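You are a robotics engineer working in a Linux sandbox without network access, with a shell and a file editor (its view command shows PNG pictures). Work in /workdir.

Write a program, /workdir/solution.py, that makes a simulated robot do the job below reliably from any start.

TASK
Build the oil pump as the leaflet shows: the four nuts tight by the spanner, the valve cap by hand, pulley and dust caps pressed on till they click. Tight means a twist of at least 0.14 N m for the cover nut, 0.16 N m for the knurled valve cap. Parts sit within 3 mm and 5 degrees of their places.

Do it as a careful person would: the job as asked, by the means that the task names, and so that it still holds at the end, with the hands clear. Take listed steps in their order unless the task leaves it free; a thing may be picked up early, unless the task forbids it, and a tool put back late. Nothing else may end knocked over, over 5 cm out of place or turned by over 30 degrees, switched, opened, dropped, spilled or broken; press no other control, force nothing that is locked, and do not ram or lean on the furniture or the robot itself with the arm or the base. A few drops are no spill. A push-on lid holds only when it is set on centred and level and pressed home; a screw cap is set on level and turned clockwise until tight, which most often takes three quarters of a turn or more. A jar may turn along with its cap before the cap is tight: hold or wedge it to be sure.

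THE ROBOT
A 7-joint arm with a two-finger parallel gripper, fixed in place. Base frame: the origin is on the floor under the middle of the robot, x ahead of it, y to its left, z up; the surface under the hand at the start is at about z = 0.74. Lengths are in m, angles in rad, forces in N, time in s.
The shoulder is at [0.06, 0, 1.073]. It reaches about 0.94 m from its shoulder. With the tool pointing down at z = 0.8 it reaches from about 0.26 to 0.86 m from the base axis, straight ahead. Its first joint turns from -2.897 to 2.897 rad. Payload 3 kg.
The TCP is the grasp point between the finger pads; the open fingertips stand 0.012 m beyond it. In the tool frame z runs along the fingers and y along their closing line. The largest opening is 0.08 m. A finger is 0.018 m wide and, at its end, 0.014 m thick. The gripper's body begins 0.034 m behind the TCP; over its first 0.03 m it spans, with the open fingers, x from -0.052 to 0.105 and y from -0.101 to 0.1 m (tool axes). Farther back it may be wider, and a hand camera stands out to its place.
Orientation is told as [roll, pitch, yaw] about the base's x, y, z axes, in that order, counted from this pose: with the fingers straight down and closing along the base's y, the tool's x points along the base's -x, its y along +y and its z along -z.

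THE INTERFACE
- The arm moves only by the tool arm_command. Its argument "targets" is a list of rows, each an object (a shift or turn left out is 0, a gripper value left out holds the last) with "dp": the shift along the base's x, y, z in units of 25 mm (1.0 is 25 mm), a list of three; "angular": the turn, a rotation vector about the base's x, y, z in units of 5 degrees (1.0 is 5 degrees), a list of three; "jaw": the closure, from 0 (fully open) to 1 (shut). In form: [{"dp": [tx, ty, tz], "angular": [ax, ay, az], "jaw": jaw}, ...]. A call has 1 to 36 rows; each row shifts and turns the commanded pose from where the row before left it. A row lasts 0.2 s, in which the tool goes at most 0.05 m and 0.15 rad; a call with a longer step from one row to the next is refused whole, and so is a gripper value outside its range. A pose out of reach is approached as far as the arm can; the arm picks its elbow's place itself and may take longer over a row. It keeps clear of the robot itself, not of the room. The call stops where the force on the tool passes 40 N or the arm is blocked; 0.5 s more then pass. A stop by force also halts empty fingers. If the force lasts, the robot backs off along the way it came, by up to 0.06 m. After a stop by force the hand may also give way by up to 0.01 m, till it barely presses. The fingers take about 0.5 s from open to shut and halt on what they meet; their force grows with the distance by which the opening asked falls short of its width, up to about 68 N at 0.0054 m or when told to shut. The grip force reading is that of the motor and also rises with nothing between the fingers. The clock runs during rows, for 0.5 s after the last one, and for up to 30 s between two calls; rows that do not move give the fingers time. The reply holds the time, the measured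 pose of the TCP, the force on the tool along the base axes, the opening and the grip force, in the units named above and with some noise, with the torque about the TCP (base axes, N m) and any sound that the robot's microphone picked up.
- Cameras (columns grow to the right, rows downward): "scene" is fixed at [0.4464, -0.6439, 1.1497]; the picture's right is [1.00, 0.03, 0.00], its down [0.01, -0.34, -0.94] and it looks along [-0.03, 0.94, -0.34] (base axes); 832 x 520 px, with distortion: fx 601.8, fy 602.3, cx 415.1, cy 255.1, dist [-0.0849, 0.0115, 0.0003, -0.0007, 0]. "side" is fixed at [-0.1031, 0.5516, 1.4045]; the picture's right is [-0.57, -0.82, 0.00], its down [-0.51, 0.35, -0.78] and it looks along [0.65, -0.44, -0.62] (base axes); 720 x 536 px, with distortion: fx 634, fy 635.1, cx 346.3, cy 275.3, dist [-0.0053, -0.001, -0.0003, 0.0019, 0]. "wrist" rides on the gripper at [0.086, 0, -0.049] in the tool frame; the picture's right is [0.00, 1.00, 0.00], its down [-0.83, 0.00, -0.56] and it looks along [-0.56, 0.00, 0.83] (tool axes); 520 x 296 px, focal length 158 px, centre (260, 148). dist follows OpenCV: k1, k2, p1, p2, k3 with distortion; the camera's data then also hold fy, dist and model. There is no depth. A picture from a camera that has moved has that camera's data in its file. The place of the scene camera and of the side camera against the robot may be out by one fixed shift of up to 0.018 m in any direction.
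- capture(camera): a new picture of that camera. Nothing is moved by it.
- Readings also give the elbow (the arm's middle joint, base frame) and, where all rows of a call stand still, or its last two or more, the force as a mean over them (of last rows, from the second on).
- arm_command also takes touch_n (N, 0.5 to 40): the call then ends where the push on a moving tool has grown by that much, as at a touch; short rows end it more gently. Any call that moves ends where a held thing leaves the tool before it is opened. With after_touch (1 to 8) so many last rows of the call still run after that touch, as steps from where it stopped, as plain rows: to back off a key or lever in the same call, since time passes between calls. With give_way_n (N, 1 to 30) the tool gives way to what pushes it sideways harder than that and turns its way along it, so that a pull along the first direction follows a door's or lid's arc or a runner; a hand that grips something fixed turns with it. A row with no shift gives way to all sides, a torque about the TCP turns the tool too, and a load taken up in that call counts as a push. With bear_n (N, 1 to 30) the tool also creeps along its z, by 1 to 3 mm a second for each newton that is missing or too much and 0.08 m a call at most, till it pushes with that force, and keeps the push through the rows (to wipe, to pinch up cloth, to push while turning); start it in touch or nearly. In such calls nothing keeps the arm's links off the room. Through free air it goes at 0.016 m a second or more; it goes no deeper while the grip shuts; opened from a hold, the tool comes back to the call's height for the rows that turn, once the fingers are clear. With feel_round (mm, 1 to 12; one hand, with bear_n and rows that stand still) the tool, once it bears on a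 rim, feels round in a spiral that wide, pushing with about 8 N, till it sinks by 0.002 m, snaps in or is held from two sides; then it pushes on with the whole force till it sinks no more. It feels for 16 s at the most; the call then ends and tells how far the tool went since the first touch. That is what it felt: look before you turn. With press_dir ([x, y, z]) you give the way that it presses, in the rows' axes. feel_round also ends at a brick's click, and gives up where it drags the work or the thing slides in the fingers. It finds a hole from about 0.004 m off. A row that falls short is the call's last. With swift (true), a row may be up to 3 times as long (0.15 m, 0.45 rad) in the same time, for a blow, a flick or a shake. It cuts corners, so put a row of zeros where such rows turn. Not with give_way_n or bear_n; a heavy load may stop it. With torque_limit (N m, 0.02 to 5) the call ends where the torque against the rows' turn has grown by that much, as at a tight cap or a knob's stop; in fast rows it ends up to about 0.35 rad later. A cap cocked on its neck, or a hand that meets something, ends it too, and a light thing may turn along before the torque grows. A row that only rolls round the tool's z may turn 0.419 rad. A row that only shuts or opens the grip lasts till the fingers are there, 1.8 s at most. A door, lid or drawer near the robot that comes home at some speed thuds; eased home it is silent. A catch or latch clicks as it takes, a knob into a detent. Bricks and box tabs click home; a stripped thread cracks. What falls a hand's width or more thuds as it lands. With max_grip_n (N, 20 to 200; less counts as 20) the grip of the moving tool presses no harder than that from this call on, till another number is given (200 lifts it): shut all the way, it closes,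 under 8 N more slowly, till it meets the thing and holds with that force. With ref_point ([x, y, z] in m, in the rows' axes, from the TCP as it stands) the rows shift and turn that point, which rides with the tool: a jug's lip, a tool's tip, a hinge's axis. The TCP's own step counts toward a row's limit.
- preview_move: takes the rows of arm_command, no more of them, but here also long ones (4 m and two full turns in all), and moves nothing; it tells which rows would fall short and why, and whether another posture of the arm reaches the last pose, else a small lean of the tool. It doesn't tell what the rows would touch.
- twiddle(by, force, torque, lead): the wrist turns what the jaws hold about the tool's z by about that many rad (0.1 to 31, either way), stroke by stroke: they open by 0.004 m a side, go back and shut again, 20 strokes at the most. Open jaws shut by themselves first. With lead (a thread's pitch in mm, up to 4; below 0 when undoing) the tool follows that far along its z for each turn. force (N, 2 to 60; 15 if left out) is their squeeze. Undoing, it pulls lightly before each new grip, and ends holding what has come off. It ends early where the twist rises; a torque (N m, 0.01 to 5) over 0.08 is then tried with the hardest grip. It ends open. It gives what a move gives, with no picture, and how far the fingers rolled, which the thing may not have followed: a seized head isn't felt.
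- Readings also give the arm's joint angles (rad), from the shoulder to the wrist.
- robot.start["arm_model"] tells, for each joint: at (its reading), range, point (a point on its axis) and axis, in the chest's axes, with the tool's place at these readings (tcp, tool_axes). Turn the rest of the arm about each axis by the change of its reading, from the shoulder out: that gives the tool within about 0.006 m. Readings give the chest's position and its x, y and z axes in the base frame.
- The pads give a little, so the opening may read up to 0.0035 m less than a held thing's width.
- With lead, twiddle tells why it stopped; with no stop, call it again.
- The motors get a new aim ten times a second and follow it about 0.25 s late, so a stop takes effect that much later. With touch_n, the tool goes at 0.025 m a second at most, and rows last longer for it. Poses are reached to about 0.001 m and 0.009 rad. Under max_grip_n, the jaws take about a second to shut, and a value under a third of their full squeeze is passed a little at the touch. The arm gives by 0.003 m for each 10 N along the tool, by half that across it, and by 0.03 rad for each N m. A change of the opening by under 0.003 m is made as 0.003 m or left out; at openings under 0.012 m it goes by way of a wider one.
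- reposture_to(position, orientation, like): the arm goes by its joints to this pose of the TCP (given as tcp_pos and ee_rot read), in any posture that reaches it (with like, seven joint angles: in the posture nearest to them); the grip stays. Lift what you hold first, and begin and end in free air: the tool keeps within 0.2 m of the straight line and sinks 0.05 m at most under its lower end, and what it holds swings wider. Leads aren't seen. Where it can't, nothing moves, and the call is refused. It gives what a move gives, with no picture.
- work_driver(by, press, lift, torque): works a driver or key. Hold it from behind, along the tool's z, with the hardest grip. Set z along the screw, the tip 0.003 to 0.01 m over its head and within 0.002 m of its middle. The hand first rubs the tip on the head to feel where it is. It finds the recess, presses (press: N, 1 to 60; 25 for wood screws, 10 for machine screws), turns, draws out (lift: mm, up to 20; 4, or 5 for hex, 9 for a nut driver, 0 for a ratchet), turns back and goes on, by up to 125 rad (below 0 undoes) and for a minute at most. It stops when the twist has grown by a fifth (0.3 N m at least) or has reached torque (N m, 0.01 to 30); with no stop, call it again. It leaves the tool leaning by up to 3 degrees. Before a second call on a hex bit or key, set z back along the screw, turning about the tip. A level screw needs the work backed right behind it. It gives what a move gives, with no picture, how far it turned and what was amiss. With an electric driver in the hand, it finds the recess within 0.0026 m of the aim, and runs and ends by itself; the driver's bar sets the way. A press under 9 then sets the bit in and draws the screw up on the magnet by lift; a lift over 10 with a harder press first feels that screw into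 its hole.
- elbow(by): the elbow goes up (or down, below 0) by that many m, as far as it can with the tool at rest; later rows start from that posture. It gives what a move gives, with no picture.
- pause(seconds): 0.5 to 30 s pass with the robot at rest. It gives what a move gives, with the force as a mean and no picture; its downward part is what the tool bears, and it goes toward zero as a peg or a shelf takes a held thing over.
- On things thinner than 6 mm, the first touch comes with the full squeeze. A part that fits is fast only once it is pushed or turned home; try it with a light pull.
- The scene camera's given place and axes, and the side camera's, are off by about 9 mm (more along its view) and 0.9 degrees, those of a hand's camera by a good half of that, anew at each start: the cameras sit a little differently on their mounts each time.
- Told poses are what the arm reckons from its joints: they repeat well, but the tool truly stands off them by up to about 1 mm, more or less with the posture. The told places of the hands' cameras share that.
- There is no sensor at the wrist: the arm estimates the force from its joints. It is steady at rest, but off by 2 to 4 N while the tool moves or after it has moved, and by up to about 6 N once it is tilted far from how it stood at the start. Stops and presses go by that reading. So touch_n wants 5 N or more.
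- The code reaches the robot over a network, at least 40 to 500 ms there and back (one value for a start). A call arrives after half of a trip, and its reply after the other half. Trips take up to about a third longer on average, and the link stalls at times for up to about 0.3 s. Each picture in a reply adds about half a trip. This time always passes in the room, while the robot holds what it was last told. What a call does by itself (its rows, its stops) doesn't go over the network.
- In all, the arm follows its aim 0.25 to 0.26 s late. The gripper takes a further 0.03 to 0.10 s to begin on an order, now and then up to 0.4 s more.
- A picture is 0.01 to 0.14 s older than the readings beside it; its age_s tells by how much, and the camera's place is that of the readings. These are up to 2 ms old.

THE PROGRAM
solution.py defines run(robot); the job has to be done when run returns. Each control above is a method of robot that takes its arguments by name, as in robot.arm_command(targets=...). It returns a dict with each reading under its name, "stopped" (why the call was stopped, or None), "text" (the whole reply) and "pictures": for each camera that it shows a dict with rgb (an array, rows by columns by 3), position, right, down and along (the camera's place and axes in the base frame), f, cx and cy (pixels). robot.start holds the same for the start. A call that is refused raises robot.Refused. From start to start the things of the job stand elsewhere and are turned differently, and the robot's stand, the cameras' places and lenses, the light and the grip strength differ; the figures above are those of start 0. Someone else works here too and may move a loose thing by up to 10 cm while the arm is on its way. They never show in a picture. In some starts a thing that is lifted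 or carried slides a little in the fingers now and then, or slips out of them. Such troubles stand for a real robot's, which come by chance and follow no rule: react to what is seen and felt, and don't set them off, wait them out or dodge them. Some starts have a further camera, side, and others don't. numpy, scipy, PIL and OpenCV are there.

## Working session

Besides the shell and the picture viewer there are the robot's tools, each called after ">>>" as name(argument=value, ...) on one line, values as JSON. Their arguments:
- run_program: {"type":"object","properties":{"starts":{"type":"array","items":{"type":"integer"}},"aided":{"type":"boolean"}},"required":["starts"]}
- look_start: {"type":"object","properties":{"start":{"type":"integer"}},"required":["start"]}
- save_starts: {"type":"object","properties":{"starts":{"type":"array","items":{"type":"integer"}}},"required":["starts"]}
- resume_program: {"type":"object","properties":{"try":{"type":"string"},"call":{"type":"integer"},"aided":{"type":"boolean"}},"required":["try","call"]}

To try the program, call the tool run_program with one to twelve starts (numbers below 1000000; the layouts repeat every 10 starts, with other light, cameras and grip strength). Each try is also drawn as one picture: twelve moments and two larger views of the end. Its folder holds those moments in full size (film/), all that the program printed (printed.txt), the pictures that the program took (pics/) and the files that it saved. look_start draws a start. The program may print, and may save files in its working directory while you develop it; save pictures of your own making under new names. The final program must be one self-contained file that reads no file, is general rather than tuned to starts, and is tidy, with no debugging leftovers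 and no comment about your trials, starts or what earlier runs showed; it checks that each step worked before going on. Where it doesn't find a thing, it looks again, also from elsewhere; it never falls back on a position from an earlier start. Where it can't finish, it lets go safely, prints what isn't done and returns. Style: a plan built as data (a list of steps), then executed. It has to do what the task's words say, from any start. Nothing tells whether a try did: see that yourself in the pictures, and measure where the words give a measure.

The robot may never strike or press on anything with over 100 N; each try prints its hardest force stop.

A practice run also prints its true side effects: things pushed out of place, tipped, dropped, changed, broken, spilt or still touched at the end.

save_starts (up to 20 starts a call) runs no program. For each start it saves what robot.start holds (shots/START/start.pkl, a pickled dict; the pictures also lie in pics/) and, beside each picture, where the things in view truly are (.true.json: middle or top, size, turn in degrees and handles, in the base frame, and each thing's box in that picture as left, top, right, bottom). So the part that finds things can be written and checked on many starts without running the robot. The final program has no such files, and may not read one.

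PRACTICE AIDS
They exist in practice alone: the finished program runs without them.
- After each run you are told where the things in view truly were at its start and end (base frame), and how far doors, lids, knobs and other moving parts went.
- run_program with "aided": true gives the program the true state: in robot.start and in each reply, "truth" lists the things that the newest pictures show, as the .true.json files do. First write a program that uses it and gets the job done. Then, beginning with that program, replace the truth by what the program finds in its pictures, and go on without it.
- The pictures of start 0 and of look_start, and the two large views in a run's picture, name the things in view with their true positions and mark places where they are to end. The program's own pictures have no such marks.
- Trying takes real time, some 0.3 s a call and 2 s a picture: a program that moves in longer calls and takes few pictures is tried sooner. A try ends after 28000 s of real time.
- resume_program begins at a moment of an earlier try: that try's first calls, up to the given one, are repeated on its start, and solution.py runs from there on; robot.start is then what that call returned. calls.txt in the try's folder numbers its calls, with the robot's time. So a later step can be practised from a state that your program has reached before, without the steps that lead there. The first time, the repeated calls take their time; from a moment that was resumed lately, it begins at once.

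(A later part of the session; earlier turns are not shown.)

```bash
cd /workdir && cat src/e_bench.py src/i_plan.py && cat dev/lib.py dev/rec.py
```

```text
# ---------------------------------------------------------------- what is where

PLAIN, SURE, LIKELY = 0.8, 0.55, 0.3    # how well a thing has to match: at once, as the best nearby, as the best of all
HAND_BODY = np.vstack([
    grid(span(-18, 18, 6), span(-101, 101, 6), [34]),
    *[rectangle(np.interp(z, (34, 55, 90), (18, 24, 31)), 101, 0, z, spacing=9)[:, :3] for z in span(44, 100, 11.2)],
    grid(span(26, 52, 7), span(-30, 30, 7), [46]), grid(span(-107, -64, 7), span(-24, 24, 7), [36, 70]),
    *[rectangle(13, 30, 0, z, 39, spacing=9)[:, :3] for z in span(57, 100, 11)],
    *[ring(np.interp(z, (130, 250), (50, 60)), z)[:, :3] for z in span(112, 260, 15)]])
UNDER_WRIST = np.vstack([ring(r, z)[::2, :3] for r, z in ((15, -105), (35, -98), (55, -80))])


def hand_points(width):
    """Points on the outside of the hand, with the fingers that far apart."""
    levels = [(-12, 0, 14.5), (-6, 0, 14.5), (0, 0, 14.5), (5.5, 0, 15.5), (11, 10, 19.5), (16, 13, 23), (21, 11, 26),
              (28, 11, 26)]
    return np.vstack([HAND_BODY] + [grid(span(-9, 9, 4.5), side * (width / 2 + span(inner, outer, 5)), [z])
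                                    for z, inner, outer in levels for side in (-1, 1)])


def nearest_views(views, thing, count, others=()):
    seeing = [view for view in sorted(views, key=lambda view: apart(view.camera, thing.pose))[:3 * count]
              if view.sees(thing.middle[None], others)[0]]
    return seeing[:count] or views[:1]


def leeway(thing, up=0.0):
    """How far a thing may have shifted and turned on what it rests on."""
    return (2, 2, 2, 0.15, 0.15, 0.15) if thing.askew else (2, 2, up, 0, 0, 0.1 if thing.shape.period else 0)


def refit(views, thing, others, up=0.0, spins=1):
    """Fits a thing anew, also as turned by parts of a tooth or corner, and sets it upright if it barely leans."""
    guesses = [replace(thing, pose=thing.pose @ frame(yaw=k * thing.shape.period / spins), face=face)
               for k in range(spins if 0 < thing.shape.period < 2 else 1) for face in thing.shape.faces]
    thing.match(best_fit(views, guesses, leeway(thing, up), others))
    if tilt_of(thing.pose) * max(thing.shape.radius, thing.shape.height / 2) < 1.2:
        thing.pose = frame(*thing.middle - [0, 0, thing.shape.height / 2], yaw_of(thing.pose))
    return thing


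class Bench:
    """The pump, the furniture round it, the parts that lie about and the parts that are built in."""

    def __init__(self, pump):
        self.pump = pump
        self.fixed, self.loose, self.built = [pump], [], []
        self.shunned = []           # poses of the hand that have just led to trouble

    def besides(self, *things):
        return [other for other in self.fixed + self.loose + self.built if other not in things]

    def snapshot(self):
        return [Thing(thing.shape, thing.pose.copy()) for thing in self.loose + self.built]

    def on_pump(self, x=0.0, y=0.0, z=0.0, degrees=0.0):
        return self.pump.pose @ frame(x, y, z, rad(degrees))

    def room(self, poses, points, *ignored):
        """For each pose of the hand, the least gap from the points that it carries, or the wrist, to the things."""
        carried = [np.vstack([carry(pose, points), wrist_place(pose) + UNDER_WRIST]) for pose in poses]
        return gaps(np.array(carried, np.float32), self.besides(*ignored)).min(1)

    def floor(self, pose):
        """The height of whatever fixed or built-in thing is under a place."""
        heights = BENCH + np.arange(0.5, 110)
        things = [thing for thing in self.fixed + self.built if thing.shape is not LEAFLET]
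        solid = gaps(np.c_[np.tile(pose[:2, 3], (len(heights), 1)), heights], things) < 0
        return np.ceil(heights[solid].max()) if solid.any() else BENCH

    def effort(self, poses, points, *ignored):
        """For each pose of the hand, how tight and awkward it is."""
        effort = np.array([strain(pose) for pose in poses])
        for failed in self.shunned:
            effort += 5 * (np.abs((np.array(poses) - failed)[:, :3] * [70, 70, 70, 1]).max((1, 2)) < 25)
        possible = np.flatnonzero(effort < np.inf)
        for first in range(0, len(possible), 200):
            part = possible[first:first + 200]
            room = self.room([poses[k] for k in part], points, *ignored)
            effort[part] += np.where(room > 0.3, 6 / np.maximum(room, 0.3), np.inf)
        return effort

    def easiest(self, poses, tolls, points, *ignored):
        """The least sum of effort and toll among the poses, and the number of that pose."""
        bounds = np.array([strain(pose) for pose in poses]) + tolls
        order, totals = np.argsort(bounds), np.full(len(poses), np.inf)
        for first in range(0, len(poses), 100):
            part = order[first:first + 100]
            if bounds[part[0]] < totals.min():
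                totals[part] = self.effort([poses[k] for k in part], points, *ignored) + np.take(tolls, part)
        return totals.min(), totals.argmin()

    def free_spots(self, thing):
        """Places on the bare bench with room all round, each with a toll for being tight, far or no change."""
        spots = carry(self.pump.pose, grid(span(-150, 210, 24), span(-175, 160, 24), [0]))
        gap = np.min([other.gap(spots + [0, 0, max(other.pose[2, 3] - BENCH, 0) + 1])
                      for other in self.besides(thing)], 0) - min(thing.shape.radius, 30)
        way = np.linalg.norm(spots[:, :2] - thing.middle[:2], axis=1)
        tolls = np.maximum(38 - gap, 0) / 5 + way / 100 + (way < 20)
        return [(toll, frame(*spot)) for toll, spot in zip(tolls[gap > 12], spots[gap > 12])]

    def find_furniture(self, views):
        chart = Map(views, self.on_pump(15), 410, 260, 3.0, margin=220)
        poses = [frame(z=BENCH, yaw=rad(degrees)) for degrees in range(-25, 26)]
        for shape in (WIDE_BOARD, NARROW_BOARD, LEAFLET):
            thing = fit(views, chart.search(shape, poses, 1)[0], (5, 5, 0, 0, 0, 0.05))
            if thing.score < 0.4:
                raise Trouble(f'the {shape.name} is not to be seen')
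            if shape is LEAFLET:
                thing.pose = thing.pose @ turned(x=-LEAFLET_LEAN)
            self.fixed.append(thing)

    def stand(self, thing):
        """Sets an upright thing at the height of what is under it, if it is near that height."""
        floor = self.floor(thing.pose)
        heights = [floor, floor + thing.shape.perch] if floor == BENCH + BOARD_TOP else [floor]
        height = min(heights, key=lambda z: abs(z - thing.pose[2, 3]))
        thing.askew = tilt_of(thing.pose) > 0.001 or abs(height - thing.pose[2, 3]) > 4.5
        if not thing.askew:
            thing.pose = at_height(thing.pose, height)

    def doubtful(self, views, things):
        """Those of the things that the views ought to show in their places, but do not."""
        found = []
        for thing in things:
            others = self.besides(thing)
            showing = [view for view in views if view.shows(thing, others)]
            if showing and judge(showing, thing, others) < 0.4:
                found.append(thing)
        return found

    def overlaps(self, thing, *ignored):
        core = (carry(thing.pose, thing.shape.rims) * 2 + thing.middle) / 3
        others = [other for other in [self.pump] + self.loose + self.built if other not in ignored]
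        return gaps(np.vstack([core, thing.middle]), others).min() < -0.5

    def guesses(self, views, shapes, askew):
        """Likely poses of the shapes within sight of the views, best first: upright, or else lying anyhow."""
        x, y, half_x, half_y = AREA
        patches = [(self.on_pump(x + a * half_x / 4, y + b * half_y / 2), half_x / 4, half_y / 2, BENCH_LEVELS)
                   for a in (-3, -1, 1, 3) for b in (-1, 1)] + [(self.on_pump(15, -10), 100, 70, PUMP_LEVELS)] * askew
        found = []
        for *patch, heights in patches:
            if min(apart(view.camera, patch[0]) for view in views) > 200:
                continue
            charts = {step: Map(views, *patch, step, 55 * step) for step in (1, 2, 3)}
            for shape in shapes:
                tilts = (0, 10, 22, 36, 52) if shape.flat else (0, 25, 50, 70, 90, 110)[:6 - shape.even]
                for tilt in tilts if askew else [0]:
                    chart = charts[1 + shape.flat + (tilt > 0 and (shape.flat or shape.height > 45))]
                    for height in {*heights, BOARD_TOP + shape.perch}:
                        found += chart.search(shape, stances(shape, BENCH + height, chart.step, rad(tilt)), 6)
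        return sorted((thing for thing in found if thing.score > 0.02), key=lambda thing: -thing.score)

    def take_stock(self, views, wanted):
        """Adds those of the wanted parts that plainly stand upright."""
        wanted, found = list(wanted), []
        for thing in self.guesses(views, dict.fromkeys(wanted), False):
            alike = sum(other.shape is thing.shape for other in found)
            if thing.score > 0.1 and alike < 3 * wanted.count(thing.shape) + 5:
                self.stand(thing)
                if not thing.askew and not self.overlaps(thing):
                    found.append(refit(nearest_views(views, thing, 5, [self.pump]), thing, self.besides()))
        for thing in sorted(found, key=lambda thing: -thing.score - 0.1 * np.log(thing.shape.radius)):
            if thing.shape in wanted and thing.score > 0.75 and not self.overlaps(thing):
                wanted.remove(thing.shape)
                self.stand(thing)
                self.loose.append(thing)

    def candidates(self, views, shape):
        """The places where the views have changed and show something like a missing part, best first."""
        ranks, others = {}, self.besides()
        for thing in self.guesses(views, [shape], True):
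            self.stand(thing)
            if len(ranks) < 40 and not self.overlaps(thing):
                near = nearest_views(views, thing, 5, [self.pump])
                new = novelty(near, refit(near, thing, others), others)
                favour = (1 if thing.askew else 1.2) * (new > 0.4 and not self.overlaps(thing))
                ranks[thing] = evidence(near, thing, others) * new ** 2 * favour
        found = []
        for thing in sorted(ranks, key=ranks.get, reverse=True):
            elsewhere = all(apart(thing.pose, other.pose) > shape.radius for other in found)
            if ranks[thing] and thing.score > 0.15 and elsewhere:
                thing.askew = True
                found.append(thing)
        return found[:5]

    def follow(self, views, thing):
        """Fits an upright thing that may have been nudged."""
        chart = Map(views, thing.pose, 25, 25, 1.0, margin=110)
        near = chart.search(thing.shape, stances(thing.shape, thing.pose[2, 3], chart.step), 1)[0]
        if refit(views, near, self.besides(thing)).score > SURE + 0.1 and not self.overlaps(near, thing):
            thing.match(near)

    def reorient(self, views, thing):
        """Fits a thing that may lie any way up."""
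        others, ranks = self.besides(thing), {}
        guesses = flat_guesses(thing) if thing.shape.flat else self.small_guesses(thing)
        for (pose, spread, favour), face in product(guesses, thing.shape.faces):
            guess = fit(views, replace(thing, pose=pose, face=face), spread, others, (5, 4, 3, 2, 1.5))
            ranks[guess] = favour * evidence(views, guess, others)
        thing.match(max(ranks, key=ranks.get))

    def small_guesses(self, thing):
        """Poses about a small thing's middle, each with its leeway and its favour; resting level is favoured."""
        shape, middle = thing.shape, frame(*thing.middle)
        floor = self.floor(middle)
        for tilt in range(0, 91 if shape.even else 181, 30):
            ways = 1 + round(12 * np.sin(rad(tilt)) * max(1, shape.height / 30))
            for way, spin in product(np.arange(ways) * 2 * np.pi / ways, {0, shape.period / 2}):
                turn = frame(yaw=way) @ turned(y=rad(shape.prone if tilt == 90 else tilt)) @ frame(yaw=spin)
                free = middle @ turn @ frame(z=-shape.height / 2)
                level = frame(*middle[:2, 3], floor) @ shape.resting(turn)
                yield free, (2, 2, 2, 0.2, 0.2, 0.2), 1.0
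                if tilt % 90 == 0 and abs(level[2, 3] - free[2, 3]) < 7:
                    yield level, (2, 2, 0, 0, 0, 0.2), 1.35
                elif tilt % 90 == 0:
                    yield free, (2, 2, 2, 0, 0, 0.2), 1.15


def flat_guesses(thing):
    """A flat thing's pose, also end for end, slid along and rolled, each with its leeway and its favour."""
    middle = frame(z=thing.shape.height / 2)
    for yaw, slide, roll in product((0, np.pi), np.linspace(-0.24, 0.24, 7) * thing.shape.radius, (0, -0.35, 0.35)):
        pose = thing.pose @ middle @ frame(slide, yaw=yaw) @ turned(x=roll) @ inverse(middle)
        yield pose, (3, 3, 3, 0.15, 0.15, 0.15), 1.0


# ---------------------------------------------------------------- the plan

PLAN = [
    Step('look round', Builder.look_round),
    Step('move parts out of the corners of the pump', Builder.clear_pump),
    *[Step('set in a bush', Builder.set_in, BUSH, (x, 0), 22, 40, 31) for x in (-15, 15)],
    *[Step('set in a dowel', Builder.set_in, DOWEL, (x, 0), 28, 40, 28) for x in (-42, 42)],
    Step('set on the chamber', Builder.set_in, CHAMBER, (0, 0), 40, 83, 40, period=180),
    Step('set in the long gear', Builder.set_in, LONG_GEAR, (-15, 0), 27, 62, 27),
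    Step('set in the short gear', Builder.set_in, SHORT_GEAR, (15, 0), 27, 62, 27, period=30),
    Step('lay on the gasket', Builder.set_in, GASKET, (0, 0), 60, 105, 64.5, period=180),
    Step('set on the cover', Builder.set_in, COVER, (0, 0), 62, 105, 62, period=360),
    *[Step('run down a nut', Builder.run_down, NUT, stud, 74.3, 83, 81.2, twist=45) for stud in STUDS],
    Step('take the spanner', Builder.take_spanner, SPANNER),
    *[Step('tighten a nut', Builder.tighten, place=stud) for stud in STUDS],
    Step('put the spanner back', Builder.return_spanner),
    Step('set in the piston', Builder.set_in, PISTON, VALVE, 20, 53, 45.5),
    Step('set in the spring', Builder.set_in, SPRING, VALVE, 36, 53, 40),
    Step('screw on the valve cap', Builder.screw_cap, VALVE_CAP, VALVE, 46, 59, 50.5, twist=45),
    Step('set in the shaft seal', Builder.set_in, SEAL, (-15, 0), 80, 105, 80),
    Step('press the seal home', Builder.press_seal, place=(-15, 0), release=78),
    Step('press on the pulley', Builder.press_on, PULLEY, (-15, 0), 90, 105, 90),
    *[Step('press on a dust cap', Builder.press_on, DUST_CAP, port, 29, 38, 29) for port in PORTS],
]
TRIES = 12


def carry_out(builder, step):
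    """Tries a step till it is done, whatever goes wrong on the way, and tells whether it is."""
    builder.arm.sounds.clear()
    for attempt in range(TRIES):
        try:
            if attempt:
                builder.recover(step)
            step.action(builder, step)
            return True
        except Exception as trouble:
            print(f'{step.name}: {trouble}')
    return False


def run(robot):
    builder = Builder(robot, PLAN)
    for number, step in enumerate(PLAN):
        if not carry_out(builder, step):
            print('not done:', ', '.join(step.name for step in PLAN[number:]))
            break
    else:
        print('the pump is built')
    builder.stand_clear()
import sys,glob,pickle,time,json; sys.path.insert(0,'/workdir/dev')
_src=''.join(open(f).read() for f in sorted(glob.glob('/workdir/src/*.py')))
import os,types; _p=f'/tmp/sol_lib{os.getpid()%4}.py'; open(_p,'w').write(_src); exec(compile(_src,_p,'exec')); cv2.setNumThreads(1)
from util import sheet
np.set_printoptions(precision=2,suppress=True,linewidth=200)
def hand_of(r):
    T=np.eye(4); T[:3,:3]=Rotation.from_euler('xyz',r['ee_rot']).as_matrix(); T[:3,3]=np.array(r['tcp_pos'])*1000; return T
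def show(view,things,sc=2,crop=None,others=()):
    im=view.picture.copy(); im=cv2.resize(im,None,fx=sc,fy=sc,interpolation=cv2.INTER_CUBIC)
    for t in things:
        P,uv,_=view.edges(t,others)
        for q in (uv+.5)*sc-.5: cv2.circle(im,(int(q[0]*16),int(q[1]*16)),12,(255,0,255),-1,cv2.LINE_AA,4)
    if crop:
        c=((view.project(carry(things[0].pose,[0,0,things[0].shape.height*.7]))+.5)*sc).astype(int)
        im=cv2.getRectSubPix(im,(crop,crop),(float(c[0]),float(c[1])))
    return im
def fmt(T): return f'({T[0,3]:.1f},{T[1,3]:.1f},{T[2,3]:.1f},{np.degrees(yaw_of(T)):.1f})'
NAMES={'bronze bush':'BUSH','dowel pin':'DOWEL','shaft seal':'SEAL','gear chamber':'CHAMBER','copper gasket':'GASKET','pump cover':'COVER','long-shaft gear':'LONG_GEAR','short-shaft gear':'SHORT_GEAR','valve piston':'PISTON','valve spring':'SPRING','cover nut':'NUT','valve cap':'VALVE_CAP','pulley':'PULLEY','dust cap':'DUST_CAP','spanner':'SPANNER'}
def shape_of(n):
    for k,v in NAMES.items():
        if k in n: return globals()[v]
def log_of(run):
    f=open(run+'/rec.pkl','rb'); L=[]
    try:
        while 1: L.append(pickle.load(f))
    except Exception: pass
    return L[0] if isinstance(L[0],list) else L
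def views_of(run,eye,first=0,last_call=10**9):
    L=log_of(run)[:last_call+1]; out=[]
    for i,(name,k,r) in enumerate(L):
        if 'tcp_pos' in r: last=r
        if 'png' in r and i>=first and name=='capture':
            v=View(eye,dict(r['lens'],rgb=cv2.imdecode(r['png'],1)),hand_of(last),last['gripper_width']*1000); v.truth=r.get('truth') or []; v.call=i; v.t=last['t']; out.append(v)
    return out
def survey_of(s):
    run=f'runs/031_start{s}'; P,M,n=pickle.load(open(run+'/cal.pkl','rb')); eye=Eye(M)
    V=views_of(run,eye); T=[]
    for v in V:
        for t in v.truth:
            if not any(t['name']==u['name'] and np.allclose(t['centre'],u['centre'],atol=.003) for u in T): T.append(t)
    return Thing(PUMP,P),eye,[v for v in V if v.call<n],[v for v in V if v.call>=n],T
def thing_of(t):
    sh=shape_of(t['name'])
    if sh is None: return None
    c=np.array(t['centre'])*1000; z=t['foot_top_z'][0]*1000
    if t['tilt']>170: z=t['foot_top_z'][0]*1000
    return Thing(sh,frame(c[0],c[1],z,rad(t['yaw'])))
SH={v.name:v for v in list(globals().values()) if isinstance(v,Shape)}
def world_of(s):
    L,M,W=pickle.load(open(f'/workdir/dev/worlds/world{s}.pkl','rb')); T=[Thing(SH[n],p) for n,p in L]
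    b=Builder.__new__(Builder); b.bench=Bench(T[0]); b.bench.fixed=T[:4]; b.bench.loose=T[4:]; b.held=None; b.eye=Eye(M,W); b.plan=PLAN
    return b
def unplain(o):
    if isinstance(o,tuple) and o and isinstance(o[0],str) and o[0]=='Thing': return Thing(SH[o[1]],*o[2:])
    if isinstance(o,list): return [unplain(x) for x in o]
    return o
def state_of(run,k,first=0,last=10**9):
    S=pickle.load(open(f'runs/{run}/state_{k}.pkl','rb')); b=Builder.__new__(Builder); b.eye=Eye(S['mount'],S['white']); b.bench=Bench(None)
    for q,v in S['bench'].items(): setattr(b.bench,q,unplain(v))
    b.bench.pump=b.bench.fixed[0]; b.plan=PLAN
    for q,v in S['own'].items(): setattr(b,q,unplain(v))
    L=log_of('runs/'+run); n0=min(pickle.load(open(f,'rb'))['n'] for f in glob.glob(f'runs/{run}/state_*.pkl')) if L[0][2]['t']>0 else 0
    return b,{v.call+n0:v for v in views_of('runs/'+run,b.eye,first-n0,last-n0)}
def save(ims,cols=2):
    h=max(i.shape[0] for i in ims); w=max(i.shape[1] for i in ims); ims=[np.pad(i,((0,h-i.shape[0]),(0,w-i.shape[1]),(0,0))) for i in ims]
    ims+=[ims[0]*0]*(-len(ims)%cols)
    cv2.imwrite('/workdir/v/a.png',np.vstack([np.hstack(ims[i:i+cols]) for i in range(0,len(ims),cols)])[...,::-1])


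# ---- dev recorder
cv2.setNumThreads(1)
import resource as _rs, pickle as _pk, time as _tm, traceback as _tb, sys as _sys
_T0=_tm.time(); _RESUME=None; _UNTIL=999
_dbg=open('dbg.txt','w',buffering=1)
def _say(*a): print(f'[{_rec.n} t{_rec.t:.0f}]',*a,file=_dbg)
_print=print
def print(*a,**k):
    _print(*a,**k)
    e=_sys.exc_info()[1]
    if e and not isinstance(e,Trouble) and not k: _print('BUG',_tb.format_exc()[-600:]); _say('BUG',_tb.format_exc()[-900:])
    if not k: _say('PRINT',*a)
class _Rec:
    def __init__(s, robot):
        s._r=robot; s.start=robot.start; s.Refused=robot.Refused; s.f=open('rec.pkl','wb'); s.add(('start',{},s._slim(robot.start))); s.n=0; s.t=0; s.truth=[]
    def add(s,x): _pk.dump(x,s.f); s.f.flush()
    def _slim(s,r):
        d={k:v for k,v in r.items() if k not in('pictures','arm_model')}
        p=(r.get('pictures') or {}).get('wrist')
        if p: d['png']=cv2.imencode('.png',p['rgb'])[1]; d['lens']={k:p[k] for k in('f','cx','cy')}
        return d
    def __getattr__(s,name):
        f=getattr(s._r,name)
        def g(**k):
            r=f(**k); s.add((name,k,s._slim(r))); s.n+=1; s.t=r.get('t',s.t)
            if name=='capture': s.truth=r.get('truth') or []
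            if r.get('stopped') or r.get('heard') or any(q.startswith('out of') for q in r):
                _say('   stop:',(r.get('stopped') or '').replace('the force on the tool changed by as much as was asked','touch').split('; the comm')[0][:150],r.get('heard') or '',[q for q in r if q.startswith('out of')] or '','z%.1f'%(r['tcp_pos'][2]*1000-740),r['contact_force'],'w%.1f'%(r['gripper_width']*1000))
            return r
        return g
def _f(T):
    w=Rotation.from_matrix((frame(yaw=-yaw_of(T))@T)[:3,:3]).as_rotvec(degrees=True)
    return f'({T[0,3]:.1f},{T[1,3]:.1f},{T[2,3]:.1f}|{np.degrees(yaw_of(T)):.1f}'+(f'|{w[0]:.1f},{w[1]:.1f})' if abs(w).max()>.2 else ')')
def _true(t):
    L=[u for u in _rec.truth if t.shape.name.split()[0] in u['name'] and t.shape.name.split()[-1] in u['name']]
    if not L: return ''
    u=min(L,key=lambda u:np.linalg.norm(np.array(u['centre'])*1000-t.middle))
    return f"true-seen {(np.array(u['centre'])*1000-t.middle).round(1).tolist()} dyaw {np.degrees(wrap(rad(u['yaw'])-yaw_of(t.pose),t.shape.period or 1e-9)):.1f} tilt {u['tilt']}"
def _wrap(cls,name,after):
    f=getattr(cls,name)
    def g(s,*a,**k):
        r=None
        try:
            r=f(s,*a,**k); return r
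        finally:
            try: after(s,r,*a,**k)
            except Exception as e: _say('dbg',name,repr(e))
    setattr(cls,name,g)
_P=lambda s,T:_f(inverse(s.bench.pump.pose)@T)
_SH={v.name:v for v in list(globals().values()) if isinstance(v,Shape)}
class _Pk(_pk.Pickler):
    def persistent_id(s,o):
        if isinstance(o,Shape): return o.name
    def reducer_override(s,o):
        return NotImplemented
def _plain(o):
    if isinstance(o,Thing): return ('Thing',o.shape.name,o.pose,o.score,o.askew,o.face)
    if isinstance(o,list): return [_plain(x) for x in o]
    return o
def _unplain(o):
    if isinstance(o,tuple) and o and isinstance(o[0],str) and o[0]=='Thing': return Thing(_SH[o[1]],*o[2:])
    if isinstance(o,list): return [_unplain(x) for x in o]
    return o
def _state(b):
    return dict(mount=b.eye.mount,white=b.eye.white,aim=b.arm.aim,bench={k:_plain(v) for k,v in vars(b.bench).items()},
                own={k:_plain(v) for k,v in vars(b).items() if k not in('robot','arm','eye','bench','plan','bench_views','pump_views')})
_carry=carry_out; _k=[0]
def carry_out(b,step):
    k=_k[0]; _k[0]+=1
    if _RESUME:
        S=_pk.load(open(_RESUME,'rb'))
        if k<S['k']: return True
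        if k==S['k']:
            b.eye.mount=S['mount']; b.eye.white=S['white']; b.arm.aim=S['aim']; b.bench=Bench(None); _rec.n=S['n']
            for q,v in S['bench'].items(): setattr(b.bench,q,_unplain(v))
            b.bench.pump=b.bench.fixed[0]
            for q,v in S['own'].items(): setattr(b,q,_unplain(v))
    if k>=_UNTIL: raise SystemExit
    if b.bench: _pk.dump(dict(_state(b),k=k,n=_rec.n),open(f'state_{k}.pkl','wb'))
    _say(f'== {k} {step.name} {step.place} cpu {_tm.process_time():.0f} real {_tm.time()-_T0:.0f}')
    return _carry(b,step)
_run=run
def run(robot):
    global _rec
    _rec=_Rec(robot); t0=_tm.time()
    try: _run(_rec)
    except SystemExit: pass
    except Exception: print(_tb.format_exc()[-700:])
    finally: _say('end real',round(_tm.time()-t0),'MB',_rs.getrusage(0).ru_maxrss//1000)
_wrap(Worker,'look_round',lambda s,r,*a:_say('pump',_f(s.bench.pump.pose),'mount',(s.eye.mount-MOUNT)[:3,3].round(1),'missing',[q.name for q in s.missing()],'worst',min((round(t.score,2),t.shape.name) for t in s.bench.loose),'askew',[t.shape.name for t in s.bench.loose if t.askew]))
_wrap(Worker,'search',lambda s,r,*a:_say('searched',a and _P(s,a[0]),'missing',[(q.name,_truths(s,q)) for q in s.missing()],'last',s.bench.loose and (s.bench.loose[-1].shape.name,_P(s,s.bench.loose[-1].pose),round(s.bench.loose[-1].score,2)),f'cpu {_tm.process_time():.0f}'))
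def _truths(s,q):
    return [(carry(inverse(s.bench.pump.pose),np.array(u['centre'])*1000).round().tolist(),u['tilt']) for u in _rec.truth if q.name.split()[0] in u['name'] and q.name.split()[-1] in u['name']]
_wrap(Bench,'candidates',lambda s,r,v,sh:_say('candidates',sh.name,[(_f(inverse(s.pump.pose)@t.pose),round(t.score,2)) for t in r]))
_wrap(Worker,'inspect',lambda s,r,t:_say('visit',t.shape.name+' FLIPPED'*(t.face<0),len(r or []),_P(s,t.pose),f'{t.score:.2f}',_true(t)))
_wrap(Worker,'take',lambda s,r,t,*a:_say('took',_P(s,t.pose),f'{t.score:.2f}',_true(t),'hand',_P(s,s.arm.pose),'hold',_f(s.hold),f'w{s.arm.width:.1f}'))
def _truehand(s,t):
    L=[u for u in _rec.truth if t.shape.name.split()[0] in u['name'] and t.shape.name.split()[-1] in u['name']]
    if not L: return ''
    u=min(L,key=lambda u:np.linalg.norm(np.array(u['centre'])*1000-t.middle)); e=Thing(t.shape,s.arm.pose@s.hold)
    return f"TRUE in hand {(s.arm.pose[:3,:3].T@(np.array(u['centre'])*1000-e.middle)).round(1).tolist()} dyaw {np.degrees(wrap(rad(u['yaw'])-yaw_of(e.pose),t.shape.period or 1e-9)):.1f} tilt {u['tilt']}"
_bf=best_fit; _seen=[None]
def _best_fit(*a,**k):
    _seen[0]=_bf(*a,**k); return _seen[0]
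best_fit=_best_fit
def _hs(s,r):
    r=_seen[0]
    if not s.held.shape.flat: return
    e=Thing(r.shape,s.arm.pose@s.hold); R=s.arm.pose[:3,:3].T
    _say('hold seen',(R@(r.middle-e.middle)).round(1).tolist(),np.degrees(R@turn_between(e.pose,r.pose)).round(1).tolist(),f'{r.score:.2f}',_truehand(s,r),f'w{s.arm.width:.1f}',_f(s.hold) if r.shape is SPANNER else '')
_wrap(Worker,'check_hold',_hs)
_wrap(Builder,'sight_nut',lambda s,r,*a:_say('nut',_P(s,_seen[0].pose),f'{_seen[0].score:.2f}',_true(_seen[0])))
_wrap(Builder,'lower',lambda s,r,*a,**k:_say('lowered',r,_P(s,s.arm.pose@s.hold),s.arm.force))
_wrap(Builder,'seated',lambda s,r,st,t:_say('seated',r,_P(s,t.pose),f'{t.score:.2f}',_true(t)))
_wrap(Builder,'window',lambda s,r,*a:_say('window',np.degrees(np.array(r)-yaw_of(s.bench.pump.pose)).round()))
_wrap(Builder,'wind',lambda s,r,*a,**k:_say('wound',r))
_wrap(Builder,'choose_corner',lambda s,r,*a:_say('corner',_P(s,r[0]),np.degrees(r[1]).round(),_true(a[0])))
_wrap(Builder,'twist_on',lambda s,r,*a:_dbg.write(f'{r:.2f} '))

_sg=sound_grasp
def sound_grasp(b,t,st,goal):
    r=_sg(b,t,st,goal); I=inverse(b.pump.pose)
    if b.loose: _say('grasp',r and (_f(I@t.pose@r[0])+' -> '+_f(I@r[1]@r[0])))
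    return r
_wrap(Worker,'put_down',lambda s,r,*a:_say('put down',_P(s,s.bench.loose[-1].pose),'hand',_P(s,s.arm.pose)))
_wrap(Worker,'drag',lambda s,r,t:_say('dragged to',_P(s,t.pose),'hand',_P(s,s.arm.pose)))
_wrap(Builder,'fit_spanner',lambda s,r,*a:_say('SPANNER ON' if r[1] else 'SPANNER JAM'))
import os as _os
_START=int(''.join(c for c in _os.getcwd().split('start')[-1] if c.isdigit()) or 0) if 'start' in _os.getcwd() else -1
```

```bash
cd /workdir && cat src/a_geometry.py src/b_shapes.py src/d_arm.py
```

```text
"""Builds the oil pump with the wrist camera as the only eye.

Lengths are in mm and angles in rad. Poses are 4 x 4 matrices in the base frame. The hand frame
sits at the TCP with z up the fingers, y along their closing line and the camera on its -x side.
The pump frame sits on the bench under the gear bores, +x toward the valve, the ports at -y.
"""
from dataclasses import dataclass, field, replace
from itertools import product

import cv2
import numpy as np
from scipy.ndimage import maximum_filter1d
from scipy.spatial.transform import Rotation

BENCH = 740.0
SHOULDER = np.array([60.0, 0.0, 1073.0])
rad = np.radians


class Trouble(Exception):
    """A step did not come out as it should."""


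# ---------------------------------------------------------------- poses

def frame(x=0.0, y=0.0, z=0.0, yaw=0.0):
    c, s = np.cos(yaw), np.sin(yaw)
    return np.array([[c, -s, 0, x], [s, c, 0, y], [0, 0, 1, z], [0, 0, 0, 1.0]])


def turned(x=0.0, y=0.0, z=0.0):
    pose = np.eye(4)
    pose[:3, :3] = Rotation.from_rotvec([x, y, z]).as_matrix()
    return pose


def inverse(pose):
    out = np.eye(4)
    out[:3, :3] = pose[:3, :3].T
    out[:3, 3] = -pose[:3, 3] @ pose[:3, :3]
    return out


def carry(pose, points):
    return np.asarray(points, float) @ pose[:3, :3].T + pose[:3, 3]


def wrap(angle, period=2 * np.pi):
    return (angle + period / 2) % period - period / 2


def yaw_of(pose):
    return np.arctan2(pose[1, 0] - pose[0, 1], pose[0, 0] + pose[1, 1])


def tilt_of(pose):
    return np.arccos(np.clip(pose[2, 2], -1, 1))


def turn_between(a, b):
    return Rotation.from_matrix(b[:3, :3] @ a[:3, :3].T).as_rotvec()


def apart(a, b):
    """Level distance between two poses."""
    return np.hypot(*(a[:2, 3] - b[:2, 3]))


def at_height(pose, z):
    return frame(z=z - pose[2, 3]) @ pose


# ---------------------------------------------------------------- what the things look like

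def span(a, b, spacing):
    return np.linspace(a, b, int(np.ceil(abs(b - a) / spacing)) + 1)


def grid(xs, ys, zs):
    return np.stack(np.meshgrid(xs, ys, zs), -1).reshape(-1, 3)


def thinned(points, most):
    return points[::1 + len(points) // most]


def ring(r, z, x=0.0, y=0.0, arc=(0, 360)):
    """Points on a level circle, each with its tangent."""
    angle = rad(arc[1] - arc[0])
    n = int(np.clip(angle * r / 2.2, 2 * angle, 5 * angle))
    a = rad(arc[0]) + (np.arange(n) + 0.5) * angle / n
    return np.c_[x + r * np.cos(a), y + r * np.sin(a), np.full(n, z), -np.sin(a), np.cos(a), 0 * a]


def line(a, b, z, spacing=5.0):
    a, b = np.array(a, float), np.array(b, float)
    length = np.linalg.norm(b - a)
    n = max(1, round(length / spacing))
    points = a + (b - a) * (np.arange(n)[:, None] + 0.5) / n
    return np.c_[points, np.full(n, z), np.tile(np.r_[(b - a) / length, 0], (n, 1))]


def rectangle(hx, hy, corner, z, x=0.0, y=0.0, spacing=5.0):
    ax, ay = hx - corner, hy - corner
    return np.vstack([line((x - ax, y + s * hy), (x + ax, y + s * hy), z, spacing) for s in (-1, 1)]
                     + [line((x + s * hx, y - ay), (x + s * hx, y + ay), z, spacing) for s in (-1, 1)])


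def moved(pose, edges):
    return np.c_[carry(pose, edges[:, :3]), edges[:, 3:] @ pose[:3, :3].T]


def around(edges, count):
    return np.vstack([moved(frame(yaw=k * 2 * np.pi / count), edges) for k in range(count)])


def box(x, y, z0, z1, hx, hy, corner=0.0):
    return x, y, z0, z1, hx, hy, corner


def rod(r, z0, z1, x=0.0, y=0.0):
    return box(x, y, z0, z1, r, r, r)


def box_gap(points, x, y, z0, z1, hx, hy, corner):
    """How far points are from a box, below zero inside. Heights are surer, so they count threefold."""
    dx, dy = abs(points[..., 0] - x) - (hx - corner), abs(points[..., 1] - y) - (hy - corner)
    level = np.hypot(np.maximum(dx, 0), np.maximum(dy, 0)) + np.minimum(np.maximum(dx, dy), 0) - corner
    return np.maximum(level, 3 * np.maximum(z0 - points[..., 2], points[..., 2] - z1))


@dataclass(eq=False)
class Shape:
    """A kind of thing, standing upright on its origin."""
    name: str
    solids: list                # upright boxes with rounded corners
    edges: list                 # edges that show in a picture
    paint: list                 # (colour, points that have it)
    period: float = 0.0         # the turn after which it looks the same; 0 if it is round
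    usual: float = 0.85         # how well its edges and colours match in a plain view
    perch: float = 0.0          # its height over a board where it has a hole or rests there
    holes: list = ()
    even: bool = False          # whether it is the same upside down
    mouth: float = 0.0          # the radius of its hollow, if it is a cap
    prone: float = 90.0         # its tilt in degrees when it has fallen over
    faces: tuple = (1,)         # also -1 if, face down, it is its own mirror image

    def __post_init__(self):
        self.edges = np.vstack(self.edges + [ring(self.mouth, 0)] * bool(self.mouth))
        x, y, _, top, hx, hy, corner = np.array(self.solids, float).T
        self.height = top.max()
        self.radius = (np.hypot(abs(x) + hx - corner, abs(y) + hy - corner) + corner).max()
        self.flat = self.radius > 30
        self.rims, self.skin = self.girths(999), self.girths(3)
        self.corners = grid(*np.c_[self.rims.min(0), self.rims.max(0)])
        inside = grid(*[span(a + 1, b - 1, 2.5) for a, b in np.clip(self.corners[[0, -1]].T, -100, 100)])
        self.core = thinned(np.random.default_rng(0).permutation(inside[self.gap(inside) < -0.9]), 80)
        self.flank = np.vstack([ring(hx - 1.5, z) for _, _, z0, z1, hx, _, _ in self.solids
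                                for z in span(z0 + 3, z1 - 3, 12)] + [ring(self.mouth / 2, 0)] * 2 * bool(self.mouth))

    def girths(self, spacing):
        """Points round its solids, at levels that far apart at the most."""
        return np.vstack([(ring(r, z, x, y) if r == hx else rectangle(hx, hy, 0, z, x, y))[:, :3]
                          for x, y, z0, z1, hx, hy, r in self.solids for z in span(z0, z1, spacing)])

    def gap(self, points):
        nearest = np.min([box_gap(points, *solid) for solid in self.solids], 0)
        return np.max([nearest] + [-box_gap(points, *hole) for hole in self.holes], 0)

    def resting(self, turn):
        """Its pose when so turned, with its middle over the origin and its lowest point at height 0."""
        pose = turn @ frame(z=-self.height / 2)
        return frame(z=-carry(pose, self.rims)[:, 2].min()) @ pose

    def outline(self, eye):
        """The edges, with the sides and feet of the round middle parts as they show from an eye."""
        edges, distance = [self.edges], np.hypot(*eye[:2])
        for x, y, z0, z1, hx, _, r in self.solids:
            if x == y == 0 and r == hx and distance > r + 0.3 * abs(eye[2] - z1):
                z = span(z0 + 2, z1 - 2, 3)
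                for a in np.arctan2(eye[1], eye[0]) + np.arccos(r / distance) * np.array([-1, 1]):
                    edges.append(np.c_[np.outer(z * 0 + r, [np.cos(a), np.sin(a)]), z, 0 * z, 0 * z, z * 0 + 1])
                edges.append(ring(r, z0 + 0.5))
        return np.vstack(edges)


@dataclass(eq=False)
class Thing:
    shape: Shape
    pose: np.ndarray
    score: float = 0.0
    askew: bool = False         # whether it is anything but upright at a known height
    face: int = 1
    misses: int = 0             # how often the fingers have closed on it in vain

    @property
    def middle(self):
        return carry(self.pose, [0, 0, self.shape.height / 2])

    @property
    def top(self):
        return carry(self.pose, self.shape.rims)[:, 2].max()

    def same(self, other):
        return self.shape is other.shape and np.linalg.norm(self.middle - other.middle) < 2

    def match(self, seen):
        self.pose, self.score, self.face = seen.pose, seen.score, seen.face

    def edges(self, eye):
        return moved(self.pose * [1, self.face, 1, 1], self.shape.outline(carry(inverse(self.pose), eye)))

    def paint(self):
        """Its colours and where they show. The ends of a lying thing mirror the bench, so its flank is taken."""
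        lying = tilt_of(self.pose) > 0.6 and not self.shape.flat
        return [(colour, carry(self.pose, (self.shape.flank if lying else points)[:, :3]))
                for colour, points in self.shape.paint]

    def gap(self, points):
        return self.shape.gap(carry(inverse(self.pose), points).astype(np.float32))


def gaps(points, things, most=10.0):
    """The gap from each point to the bench or the nearest of the things, up to a limit."""
    nearest = np.minimum(3 * (points[..., 2] - BENCH), most)
    x, y, z = np.moveaxis(points, -1, 0).copy()
    if not x.size:
        return nearest
    west, east, south, north = x.min(), x.max(), y.min(), y.max()
    for thing in things:
        (a, b), reach = thing.pose[:2, 3].tolist(), thing.shape.radius + thing.shape.height + most
        if west - reach < a < east + reach and south - reach < b < north + reach:
            corners = carry(thing.pose, thing.shape.corners)
            low, high = corners.min(0) - most, corners.max(0) + most
            close = (x > low[0]) & (x < high[0]) & (y > low[1]) & (y < high[1]) & (z < high[2])
            if close.any():
                nearest[close] = np.minimum(nearest[close], thing.gap(points[close]))
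    return nearest


AREA = (15, -10, 410, 220)      # middle and half size of the bench's part that is searched, in the pump frame
BOARD_TOP = 14
BENCH_LEVELS = (0, 10, BOARD_TOP)
PUMP_LEVELS = (22, 32, 40, 47, 53, 61, 74, 82, 104)
LEAFLET_LEAN = rad(25)
STUDS = [(42, 19), (-42, -19), (-42, 19), (42, -19)]
VALVE = (81.7, 0)
PORTS = [(22, -50.2), (-22, -50.2)]


def flange(z):
    return ([rectangle(54, 29, 9, z)] + [ring(4.7, z, x, y) for x, y in STUDS]
            + [ring(4.4, z, x) for x in (-42, 42)])


def pocket(z):
    return [ring(18.1, z, 15, arc=(-120, 120)), ring(18.1, z, -15, arc=(60, 300))]


def gear(name, top, end, **more):
    tooth = [line((13, s * 2), (17.4, s * 0.9), 32.7, 2.2) for s in (-1, 1)]
    tooth += [ring(12, 32.7, arc=(0, 30)), ring(17.6, 32.7, arc=(-15, 15))]
    return Shape(name, [rod(6, 0, top), rod(17, 13, 32.5)], [around(np.vstack(tooth), 12), ring(end, top - 1)],
                 [('grey', ring(9.5, 33)), ('grey', ring(2, top))], rad(30), 0.42, -10, **more)


def board(name, hx, hy):
    return Shape(name, [box(0, 0, 0, 14, hx, hy, 4)], [rectangle(hx, hy, 8, 14, spacing=12)],
                 [('wood', rectangle(hx - 7, hy - 7, 0, 14, spacing=40))], np.pi)


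PUMP = Shape(
    'pump',
    [box(14, -10, 0, 10, 100, 62, 6), box(0, 0, 10, 40, 54, 29, 8), box(0, -45, 10, 22, 37.8, 17),
     box(62, 0, 10, 32, 12, 10), rod(14.9, 10, 45.5, *VALVE), rod(9.5, 45.5, 53, *VALVE)]
    + [rod(4, 40, 83, *p) for p in STUDS] + [rod(9.5, 22, 29, *p) for p in PORTS] + [rod(6, 29, 38, *p) for p in PORTS]
    + [rod(7.5, 10, 16, x, y) for x in (-74, 102) for y in (-60, 40)],
    [rectangle(100, 62, 8, 10, 14, -10, 8), rectangle(54, 29.1, 9, 40), ring(6.65, 53, *VALVE), ring(9.4, 53, *VALVE),
     line((-37, -61.8), (37, -61.8), 22)] + [line((x, -61), (x, -33), 22) for x in (-37.8, 37.8)]
    + [ring(9.1, 40, x) for x in (-15, 15)] + [ring(4.05, 40, x) for x in (-42, 42)]
    + [ring(3.75, 38, *p) for p in PORTS] + [ring(2.95, 83, *p) for p in STUDS],
    [('blue', rectangle(7, 9, 0, 22, 0, -48)), ('grey', rectangle(30, 19, 0, 40, spacing=15))], 2 * np.pi, 0.75,
    holes=[rod(6.7, 20, 99, *VALVE), rod(9.2, 22, 99, -15), rod(9.2, 22, 99, 15)])
WIDE_BOARD = board('wide board', 115, 160)
NARROW_BOARD = board('narrow board', 100, 160)
LEAFLET = Shape('leaflet', [box(0, 40, 0, 300, 600, 40)], [line((-200, 0), (200, 0), 0, 12)],
                [('paper', line((-200, 6), (200, 6), 0, 40))], 2 * np.pi)
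BUSH = Shape('bush', [rod(9, 0, 18)], [ring(9, 16.9), ring(6.5, 17.3)], [('bronze', ring(7.7, 18))], even=True)
DOWEL = Shape('dowel', [rod(4, 0, 42)], [ring(3.9, 41)], [('grey', ring(1.5, 42))], usual=0.73, perch=-10, even=True)
CHAMBER = Shape('chamber', [box(0, 0, 0, 20, 54, 29, 8)], flange(20) + pocket(20) + [rectangle(54.2, 29.2, 9, 0.3)],
                [('grey', rectangle(30, 24, 22, 20))], np.pi, holes=[box(0, 0, -9, 99, 32, 12, 12)])
LONG_GEAR = gear('long gear', 78, 5, prone=104.5)
SHORT_GEAR = gear('short gear', 46, 6, even=True)
GASKET = Shape('gasket', [box(0, 0, 0, 2, 54, 29, 8)], flange(1.7) + pocket(1.7),
               [('copper', rectangle(30, 24, 22, 2))], np.pi, perch=12, holes=CHAMBER.holes)
COVER = Shape('cover', [box(0, 0, 0, 12, 54, 29, 8), rod(14, 12, 21, -15), rod(11.7, 12, 17.5, 15)],
              flange(12) + [rectangle(54.2, 29.2, 9, 0.3), ring(14, 21, -15), ring(11.3, 21, -15), ring(11.7, 16, 15)],
              [('blue', np.vstack([rectangle(30, 24, 22, 12), rectangle(53, 28, 9, 6, spacing=12)]))], 2 * np.pi)
NUT = Shape('nut', [rod(7.2, 0, 11)], [around(line((6.5, -3), (6.5, 3), 10.6, 2), 6), ring(4, 11)],
            [('grey', ring(5.4, 11))], rad(60), 0.72, even=True)
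PISTON = Shape('piston', [rod(6, 0, 16)], [ring(5.9, 14.7)], [('grey', ring(3, 16))], usual=0.74, even=True)
SPRING = Shape('spring', [rod(6, 0, 23)], [ring(5.8, 22), ring(3.5, 22.7)], [('green', ring(4.7, 23))],
               usual=0.72, even=True)
VALVE_CAP = Shape('valve cap', [rod(13.4, 0, 17)], [ring(12.2, 17), ring(13.2, 13.5)], [('brass', ring(8, 17))],
                  usual=0.68, mouth=9.8)
SEAL = Shape('seal', [rod(11, 0, 10)], [ring(11, 9.2), ring(6.4, 9.5)], [('black', ring(8.7, 10))],
             usual=0.7, even=True)
PULLEY = Shape('pulley', [rod(22, 0, 16)], [ring(22, 15.6), ring(5.1, 16)], [('grey', ring(14, 16))])
DUST_CAP = Shape('dust cap', [rod(9, 0, 14.5)], [ring(9, 13.8)], [('red', ring(5, 14.5))], usual=0.9, mouth=6.2)

# The spanner's origin is under the middle of its shank, its open jaw at +x.
JAWS = {face: frame(62.85, 2.45 * face, 4, rad(15) * face) for face in (1, -1)}
SPANNER = Shape(
    'spanner', [box(-14, 0, 2, 6, 66, 6.5), rod(10.3, 0, 8.7, -88), rod(14.9, 1.5, 6.5, 61.3, 2)],
    [ring(7.24, 8.7, -88), ring(10.24, 8.7, -88, arc=(45, 315)),
     ring(14.85, 6.5, 61.3, 1.98, (55, 140)), ring(14.85, 6.5, 61.3, 1.98, (-135, -25))]
    + [line((-74, s * 5.9), (44, s * 7.1), 5) for s in (-1, 1)]
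    + [moved(JAWS[1], line((-3, s * 6.8), (9, s * 6.8), 2.5, 2)) for s in (-1, 1)],
    [('grey', line((-70, 0), (50, 0), 6, 10))], 2 * np.pi, perch=10, faces=(1, -1))


# ---------------------------------------------------------------- moving

UPPER_ARM, FOREARM = 326.6, 392.8
WRIST_OFFSET, WRIST_HEIGHT = 88, 207    # how far the wrist is beside the hand's axis and up it


def bearing(pose):
    return np.arctan2(pose[1, 3] - SHOULDER[1], pose[0, 3] - SHOULDER[0])


def wrist(pose):
    """How far the last joint stands from the middle of its range."""
    return wrap(yaw_of(pose) - bearing(pose) - np.pi / 4)


def stretch(pose):
    """Distance from the shoulder to the wrist, which is 719 with the arm straight."""
    x, y, z = carry(inverse(pose), SHOULDER)
    return np.hypot(np.hypot(x, y) - WRIST_OFFSET, z - WRIST_HEIGHT)


def bend(pose):
    """How far the wrist is bent with the elbow up."""
    (x, y, z), reach = carry(inverse(pose), SHOULDER), stretch(pose)
    corner = np.arccos(np.clip((FOREARM ** 2 + reach ** 2 - UPPER_ARM ** 2) / (2 * FOREARM * reach), -1, 1))
    return np.arctan2(z - WRIST_HEIGHT, np.hypot(x, y) - WRIST_OFFSET) + corner + rad(12.1)


def wrist_place(pose):
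    toward = carry(inverse(pose), SHOULDER)[:2]
    return carry(pose, [*WRIST_OFFSET * toward / np.linalg.norm(toward), WRIST_HEIGHT])


def within_reach(pose, nearest=310, longest=690):
    """The pose, drawn toward the robot or pushed from it as far as is needed."""
    out = np.array([np.cos(bearing(pose)), np.sin(bearing(pose)), 0])
    while stretch(pose) > longest:
        pose = frame(*-5 * out) @ pose
    while np.hypot(*pose[:2, 3]) < nearest or stretch(pose) < 232:
        pose = frame(*5 * out) @ pose
    return pose


def between(a, b, step, turn):
    """Evenly spaced poses from a to b that turn the way the wrist can."""
    spin = wrist(b) - wrist(a) + wrap(bearing(b) - bearing(a))
    lean_a, lean_b = (turn_between(np.eye(4), frame(yaw=-yaw_of(pose)) @ pose) for pose in (a, b))
    shift = b[:3, 3] - a[:3, 3]
    count = int(np.ceil(max(1, np.linalg.norm(shift) / step, np.hypot(spin, np.linalg.norm(lean_b - lean_a)) / turn)))
    return [frame(*a[:3, 3] + k * shift, yaw_of(a) + k * spin) @ turned(*lean_a + k * (lean_b - lean_a))
            for k in np.arange(1, count + 1) / count]


def strain(pose):
    """How awkward a pose is for the arm: 0 if it is easy, infinite if it is out of reach."""
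    turn, reach, tilt = abs(wrist(pose)), stretch(pose), tilt_of(pose)
    if turn > rad(155) or not 205 < reach < 712 or tilt > rad(66) or np.hypot(*pose[:2, 3]) < 270:
        return np.inf
    aside = abs(np.arcsin(pose[:2, 2] @ [-np.sin(bearing(pose)), np.cos(bearing(pose))])) * (reach < 300)
    return (2 * (turn / rad(155)) ** 6 + max(reach - 690, 0) / 8 + max(240 - reach, 0) / 4 + (tilt / rad(24)) ** 2
            + max(bend(pose) - rad(115), 0) / rad(1.5) + max(aside - rad(35), 0) / rad(3))


class Arm:
    """Sends poses as rows and keeps track of the pose that the robot aims at."""

    def __init__(self, robot):
        self.robot, self.sounds = robot, []
        self.least_width = -np.inf      # under this opening the fingers have lost their load
        self.note(robot.start)
        self.aim = self.pose.copy()

    def note(self, reply):
        self.reply = reply
        self.pose = frame(*np.multiply(reply['tcp_pos'], 1000))
        self.pose[:3, :3] = Rotation.from_euler('xyz', reply['ee_rot']).as_matrix()
        self.width = reply['gripper_width'] * 1000
        self.force = np.array(reply.get('mean force', reply['contact_force']))
        self.torque = np.array(reply['torque'])
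        self.stopped = reply.get('stopped') or next((key for key in reply if key.startswith('out of reach')), '')
        if reply.get('heard'):
            self.sounds.append(str(reply['heard']))

    @property
    def height(self):
        return self.pose[2, 3]

    def go(self, *goals, width=None, step=45.0, turn=0.14, rest=0, loaded=False, **options):
        """Sets the fingers, goes through the goals and tells whether it got there without a stop."""
        path = [self.aim] * (1 if width is None else 2)
        for goal in goals:
            path += between(path[-1], goal, step, turn)
        path += [path[-1]] * rest
        rows = [{'dp': ((b[:3, 3] - a[:3, 3]) / 25).tolist(), 'angular': (turn_between(a, b) / rad(5)).tolist()}
                for a, b in zip(path, path[1:])]
        if width is not None:
            rows[0]['jaw'] = float(1 - min(width, 80) / 80)
        for first in range(0, len(rows), 36):
            self.note(self.robot.arm_command(targets=rows[first:first + 36], **options))
            if self.stopped:
                break
        self.aim = path[-1].copy()
        if self.stopped or 'bear_n' in options:
            self.aim = self.pose.copy()
        elif not loaded:
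            self.trust_reading()
        if 'left the tool' in self.stopped and self.least_width > 0:
            self.least_width = np.inf
        if self.width < self.least_width:
            raise Trouble('the part has slipped out of the fingers')
        return not self.stopped

    def trust_reading(self):
        """The robot's own aim creeps under load, so ours is drawn toward the pose that it reads."""
        shift, turn = self.pose[:3, 3] - self.aim[:3, 3], turn_between(self.aim, self.pose)
        place = self.aim[:3, 3] + shift * max(0.3, 1 - 0.7 / (np.linalg.norm(shift) + 1e-9))
        self.aim = turned(*turn * max(0.3, 1 - 0.007 / (np.linalg.norm(turn) + 1e-9))) @ self.aim
        self.aim[:3, 3] = place

    def travel(self, *goals, **options):
        """Goes through free air, where nothing should stop the arm."""
        if not self.go(*goals, rest=1, **options):
            raise Trouble(f'the arm was stopped on its way: {self.stopped}')

    def settle(self, goal, tolerance=0.3):
        """Gets rid of the last error in free air; each small hop frees the joints from their friction."""
        self.travel(goal, step=15)
        for _ in range(3):
            if apart(self.pose, goal) < tolerance and np.linalg.norm(turn_between(self.pose, goal)) < 0.007:
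                return
            self.trust_reading()
            self.travel(frame(z=6) @ goal, goal)

    def rise(self, by, **options):
        return self.go(frame(z=by) @ self.aim, step=20, **options)

    def bear(self, force, rest=8, **options):
        if self.go(rest=rest, bear_n=force, press_dir=[0, 0, -1], **options):
            self.aim[2, 3] -= 0.3 * max(self.force[2], 0)

    def straighten(self):
        """Unfolds an arm that is stuck or whose elbow has strayed, so that the joints have their whole range."""
        if 'out of reach' in self.stopped:
            self.go(frame(*np.multiply(15, [np.cos(bearing(self.aim)), np.sin(bearing(self.aim))])) @ self.aim)
        elif abs(self.reply['joint angles'][2]) < 0.5:
            return
        self.go(within_reach(at_height(self.aim, max(self.aim[2, 3], BENCH + 220)), 420))
        try:
            self.note(self.robot.reposture_to(
                position=(self.aim[:3, 3] / 1000).tolist(),
                orientation=Rotation.from_matrix(self.aim[:3, :3]).as_euler('xyz').tolist(),
                like=[bearing(self.aim), 0.0, 0.0, 2.2, 0.0, 0.7, -wrist(self.aim) - np.pi / 4]))
        except self.robot.Refused:
            pass
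```

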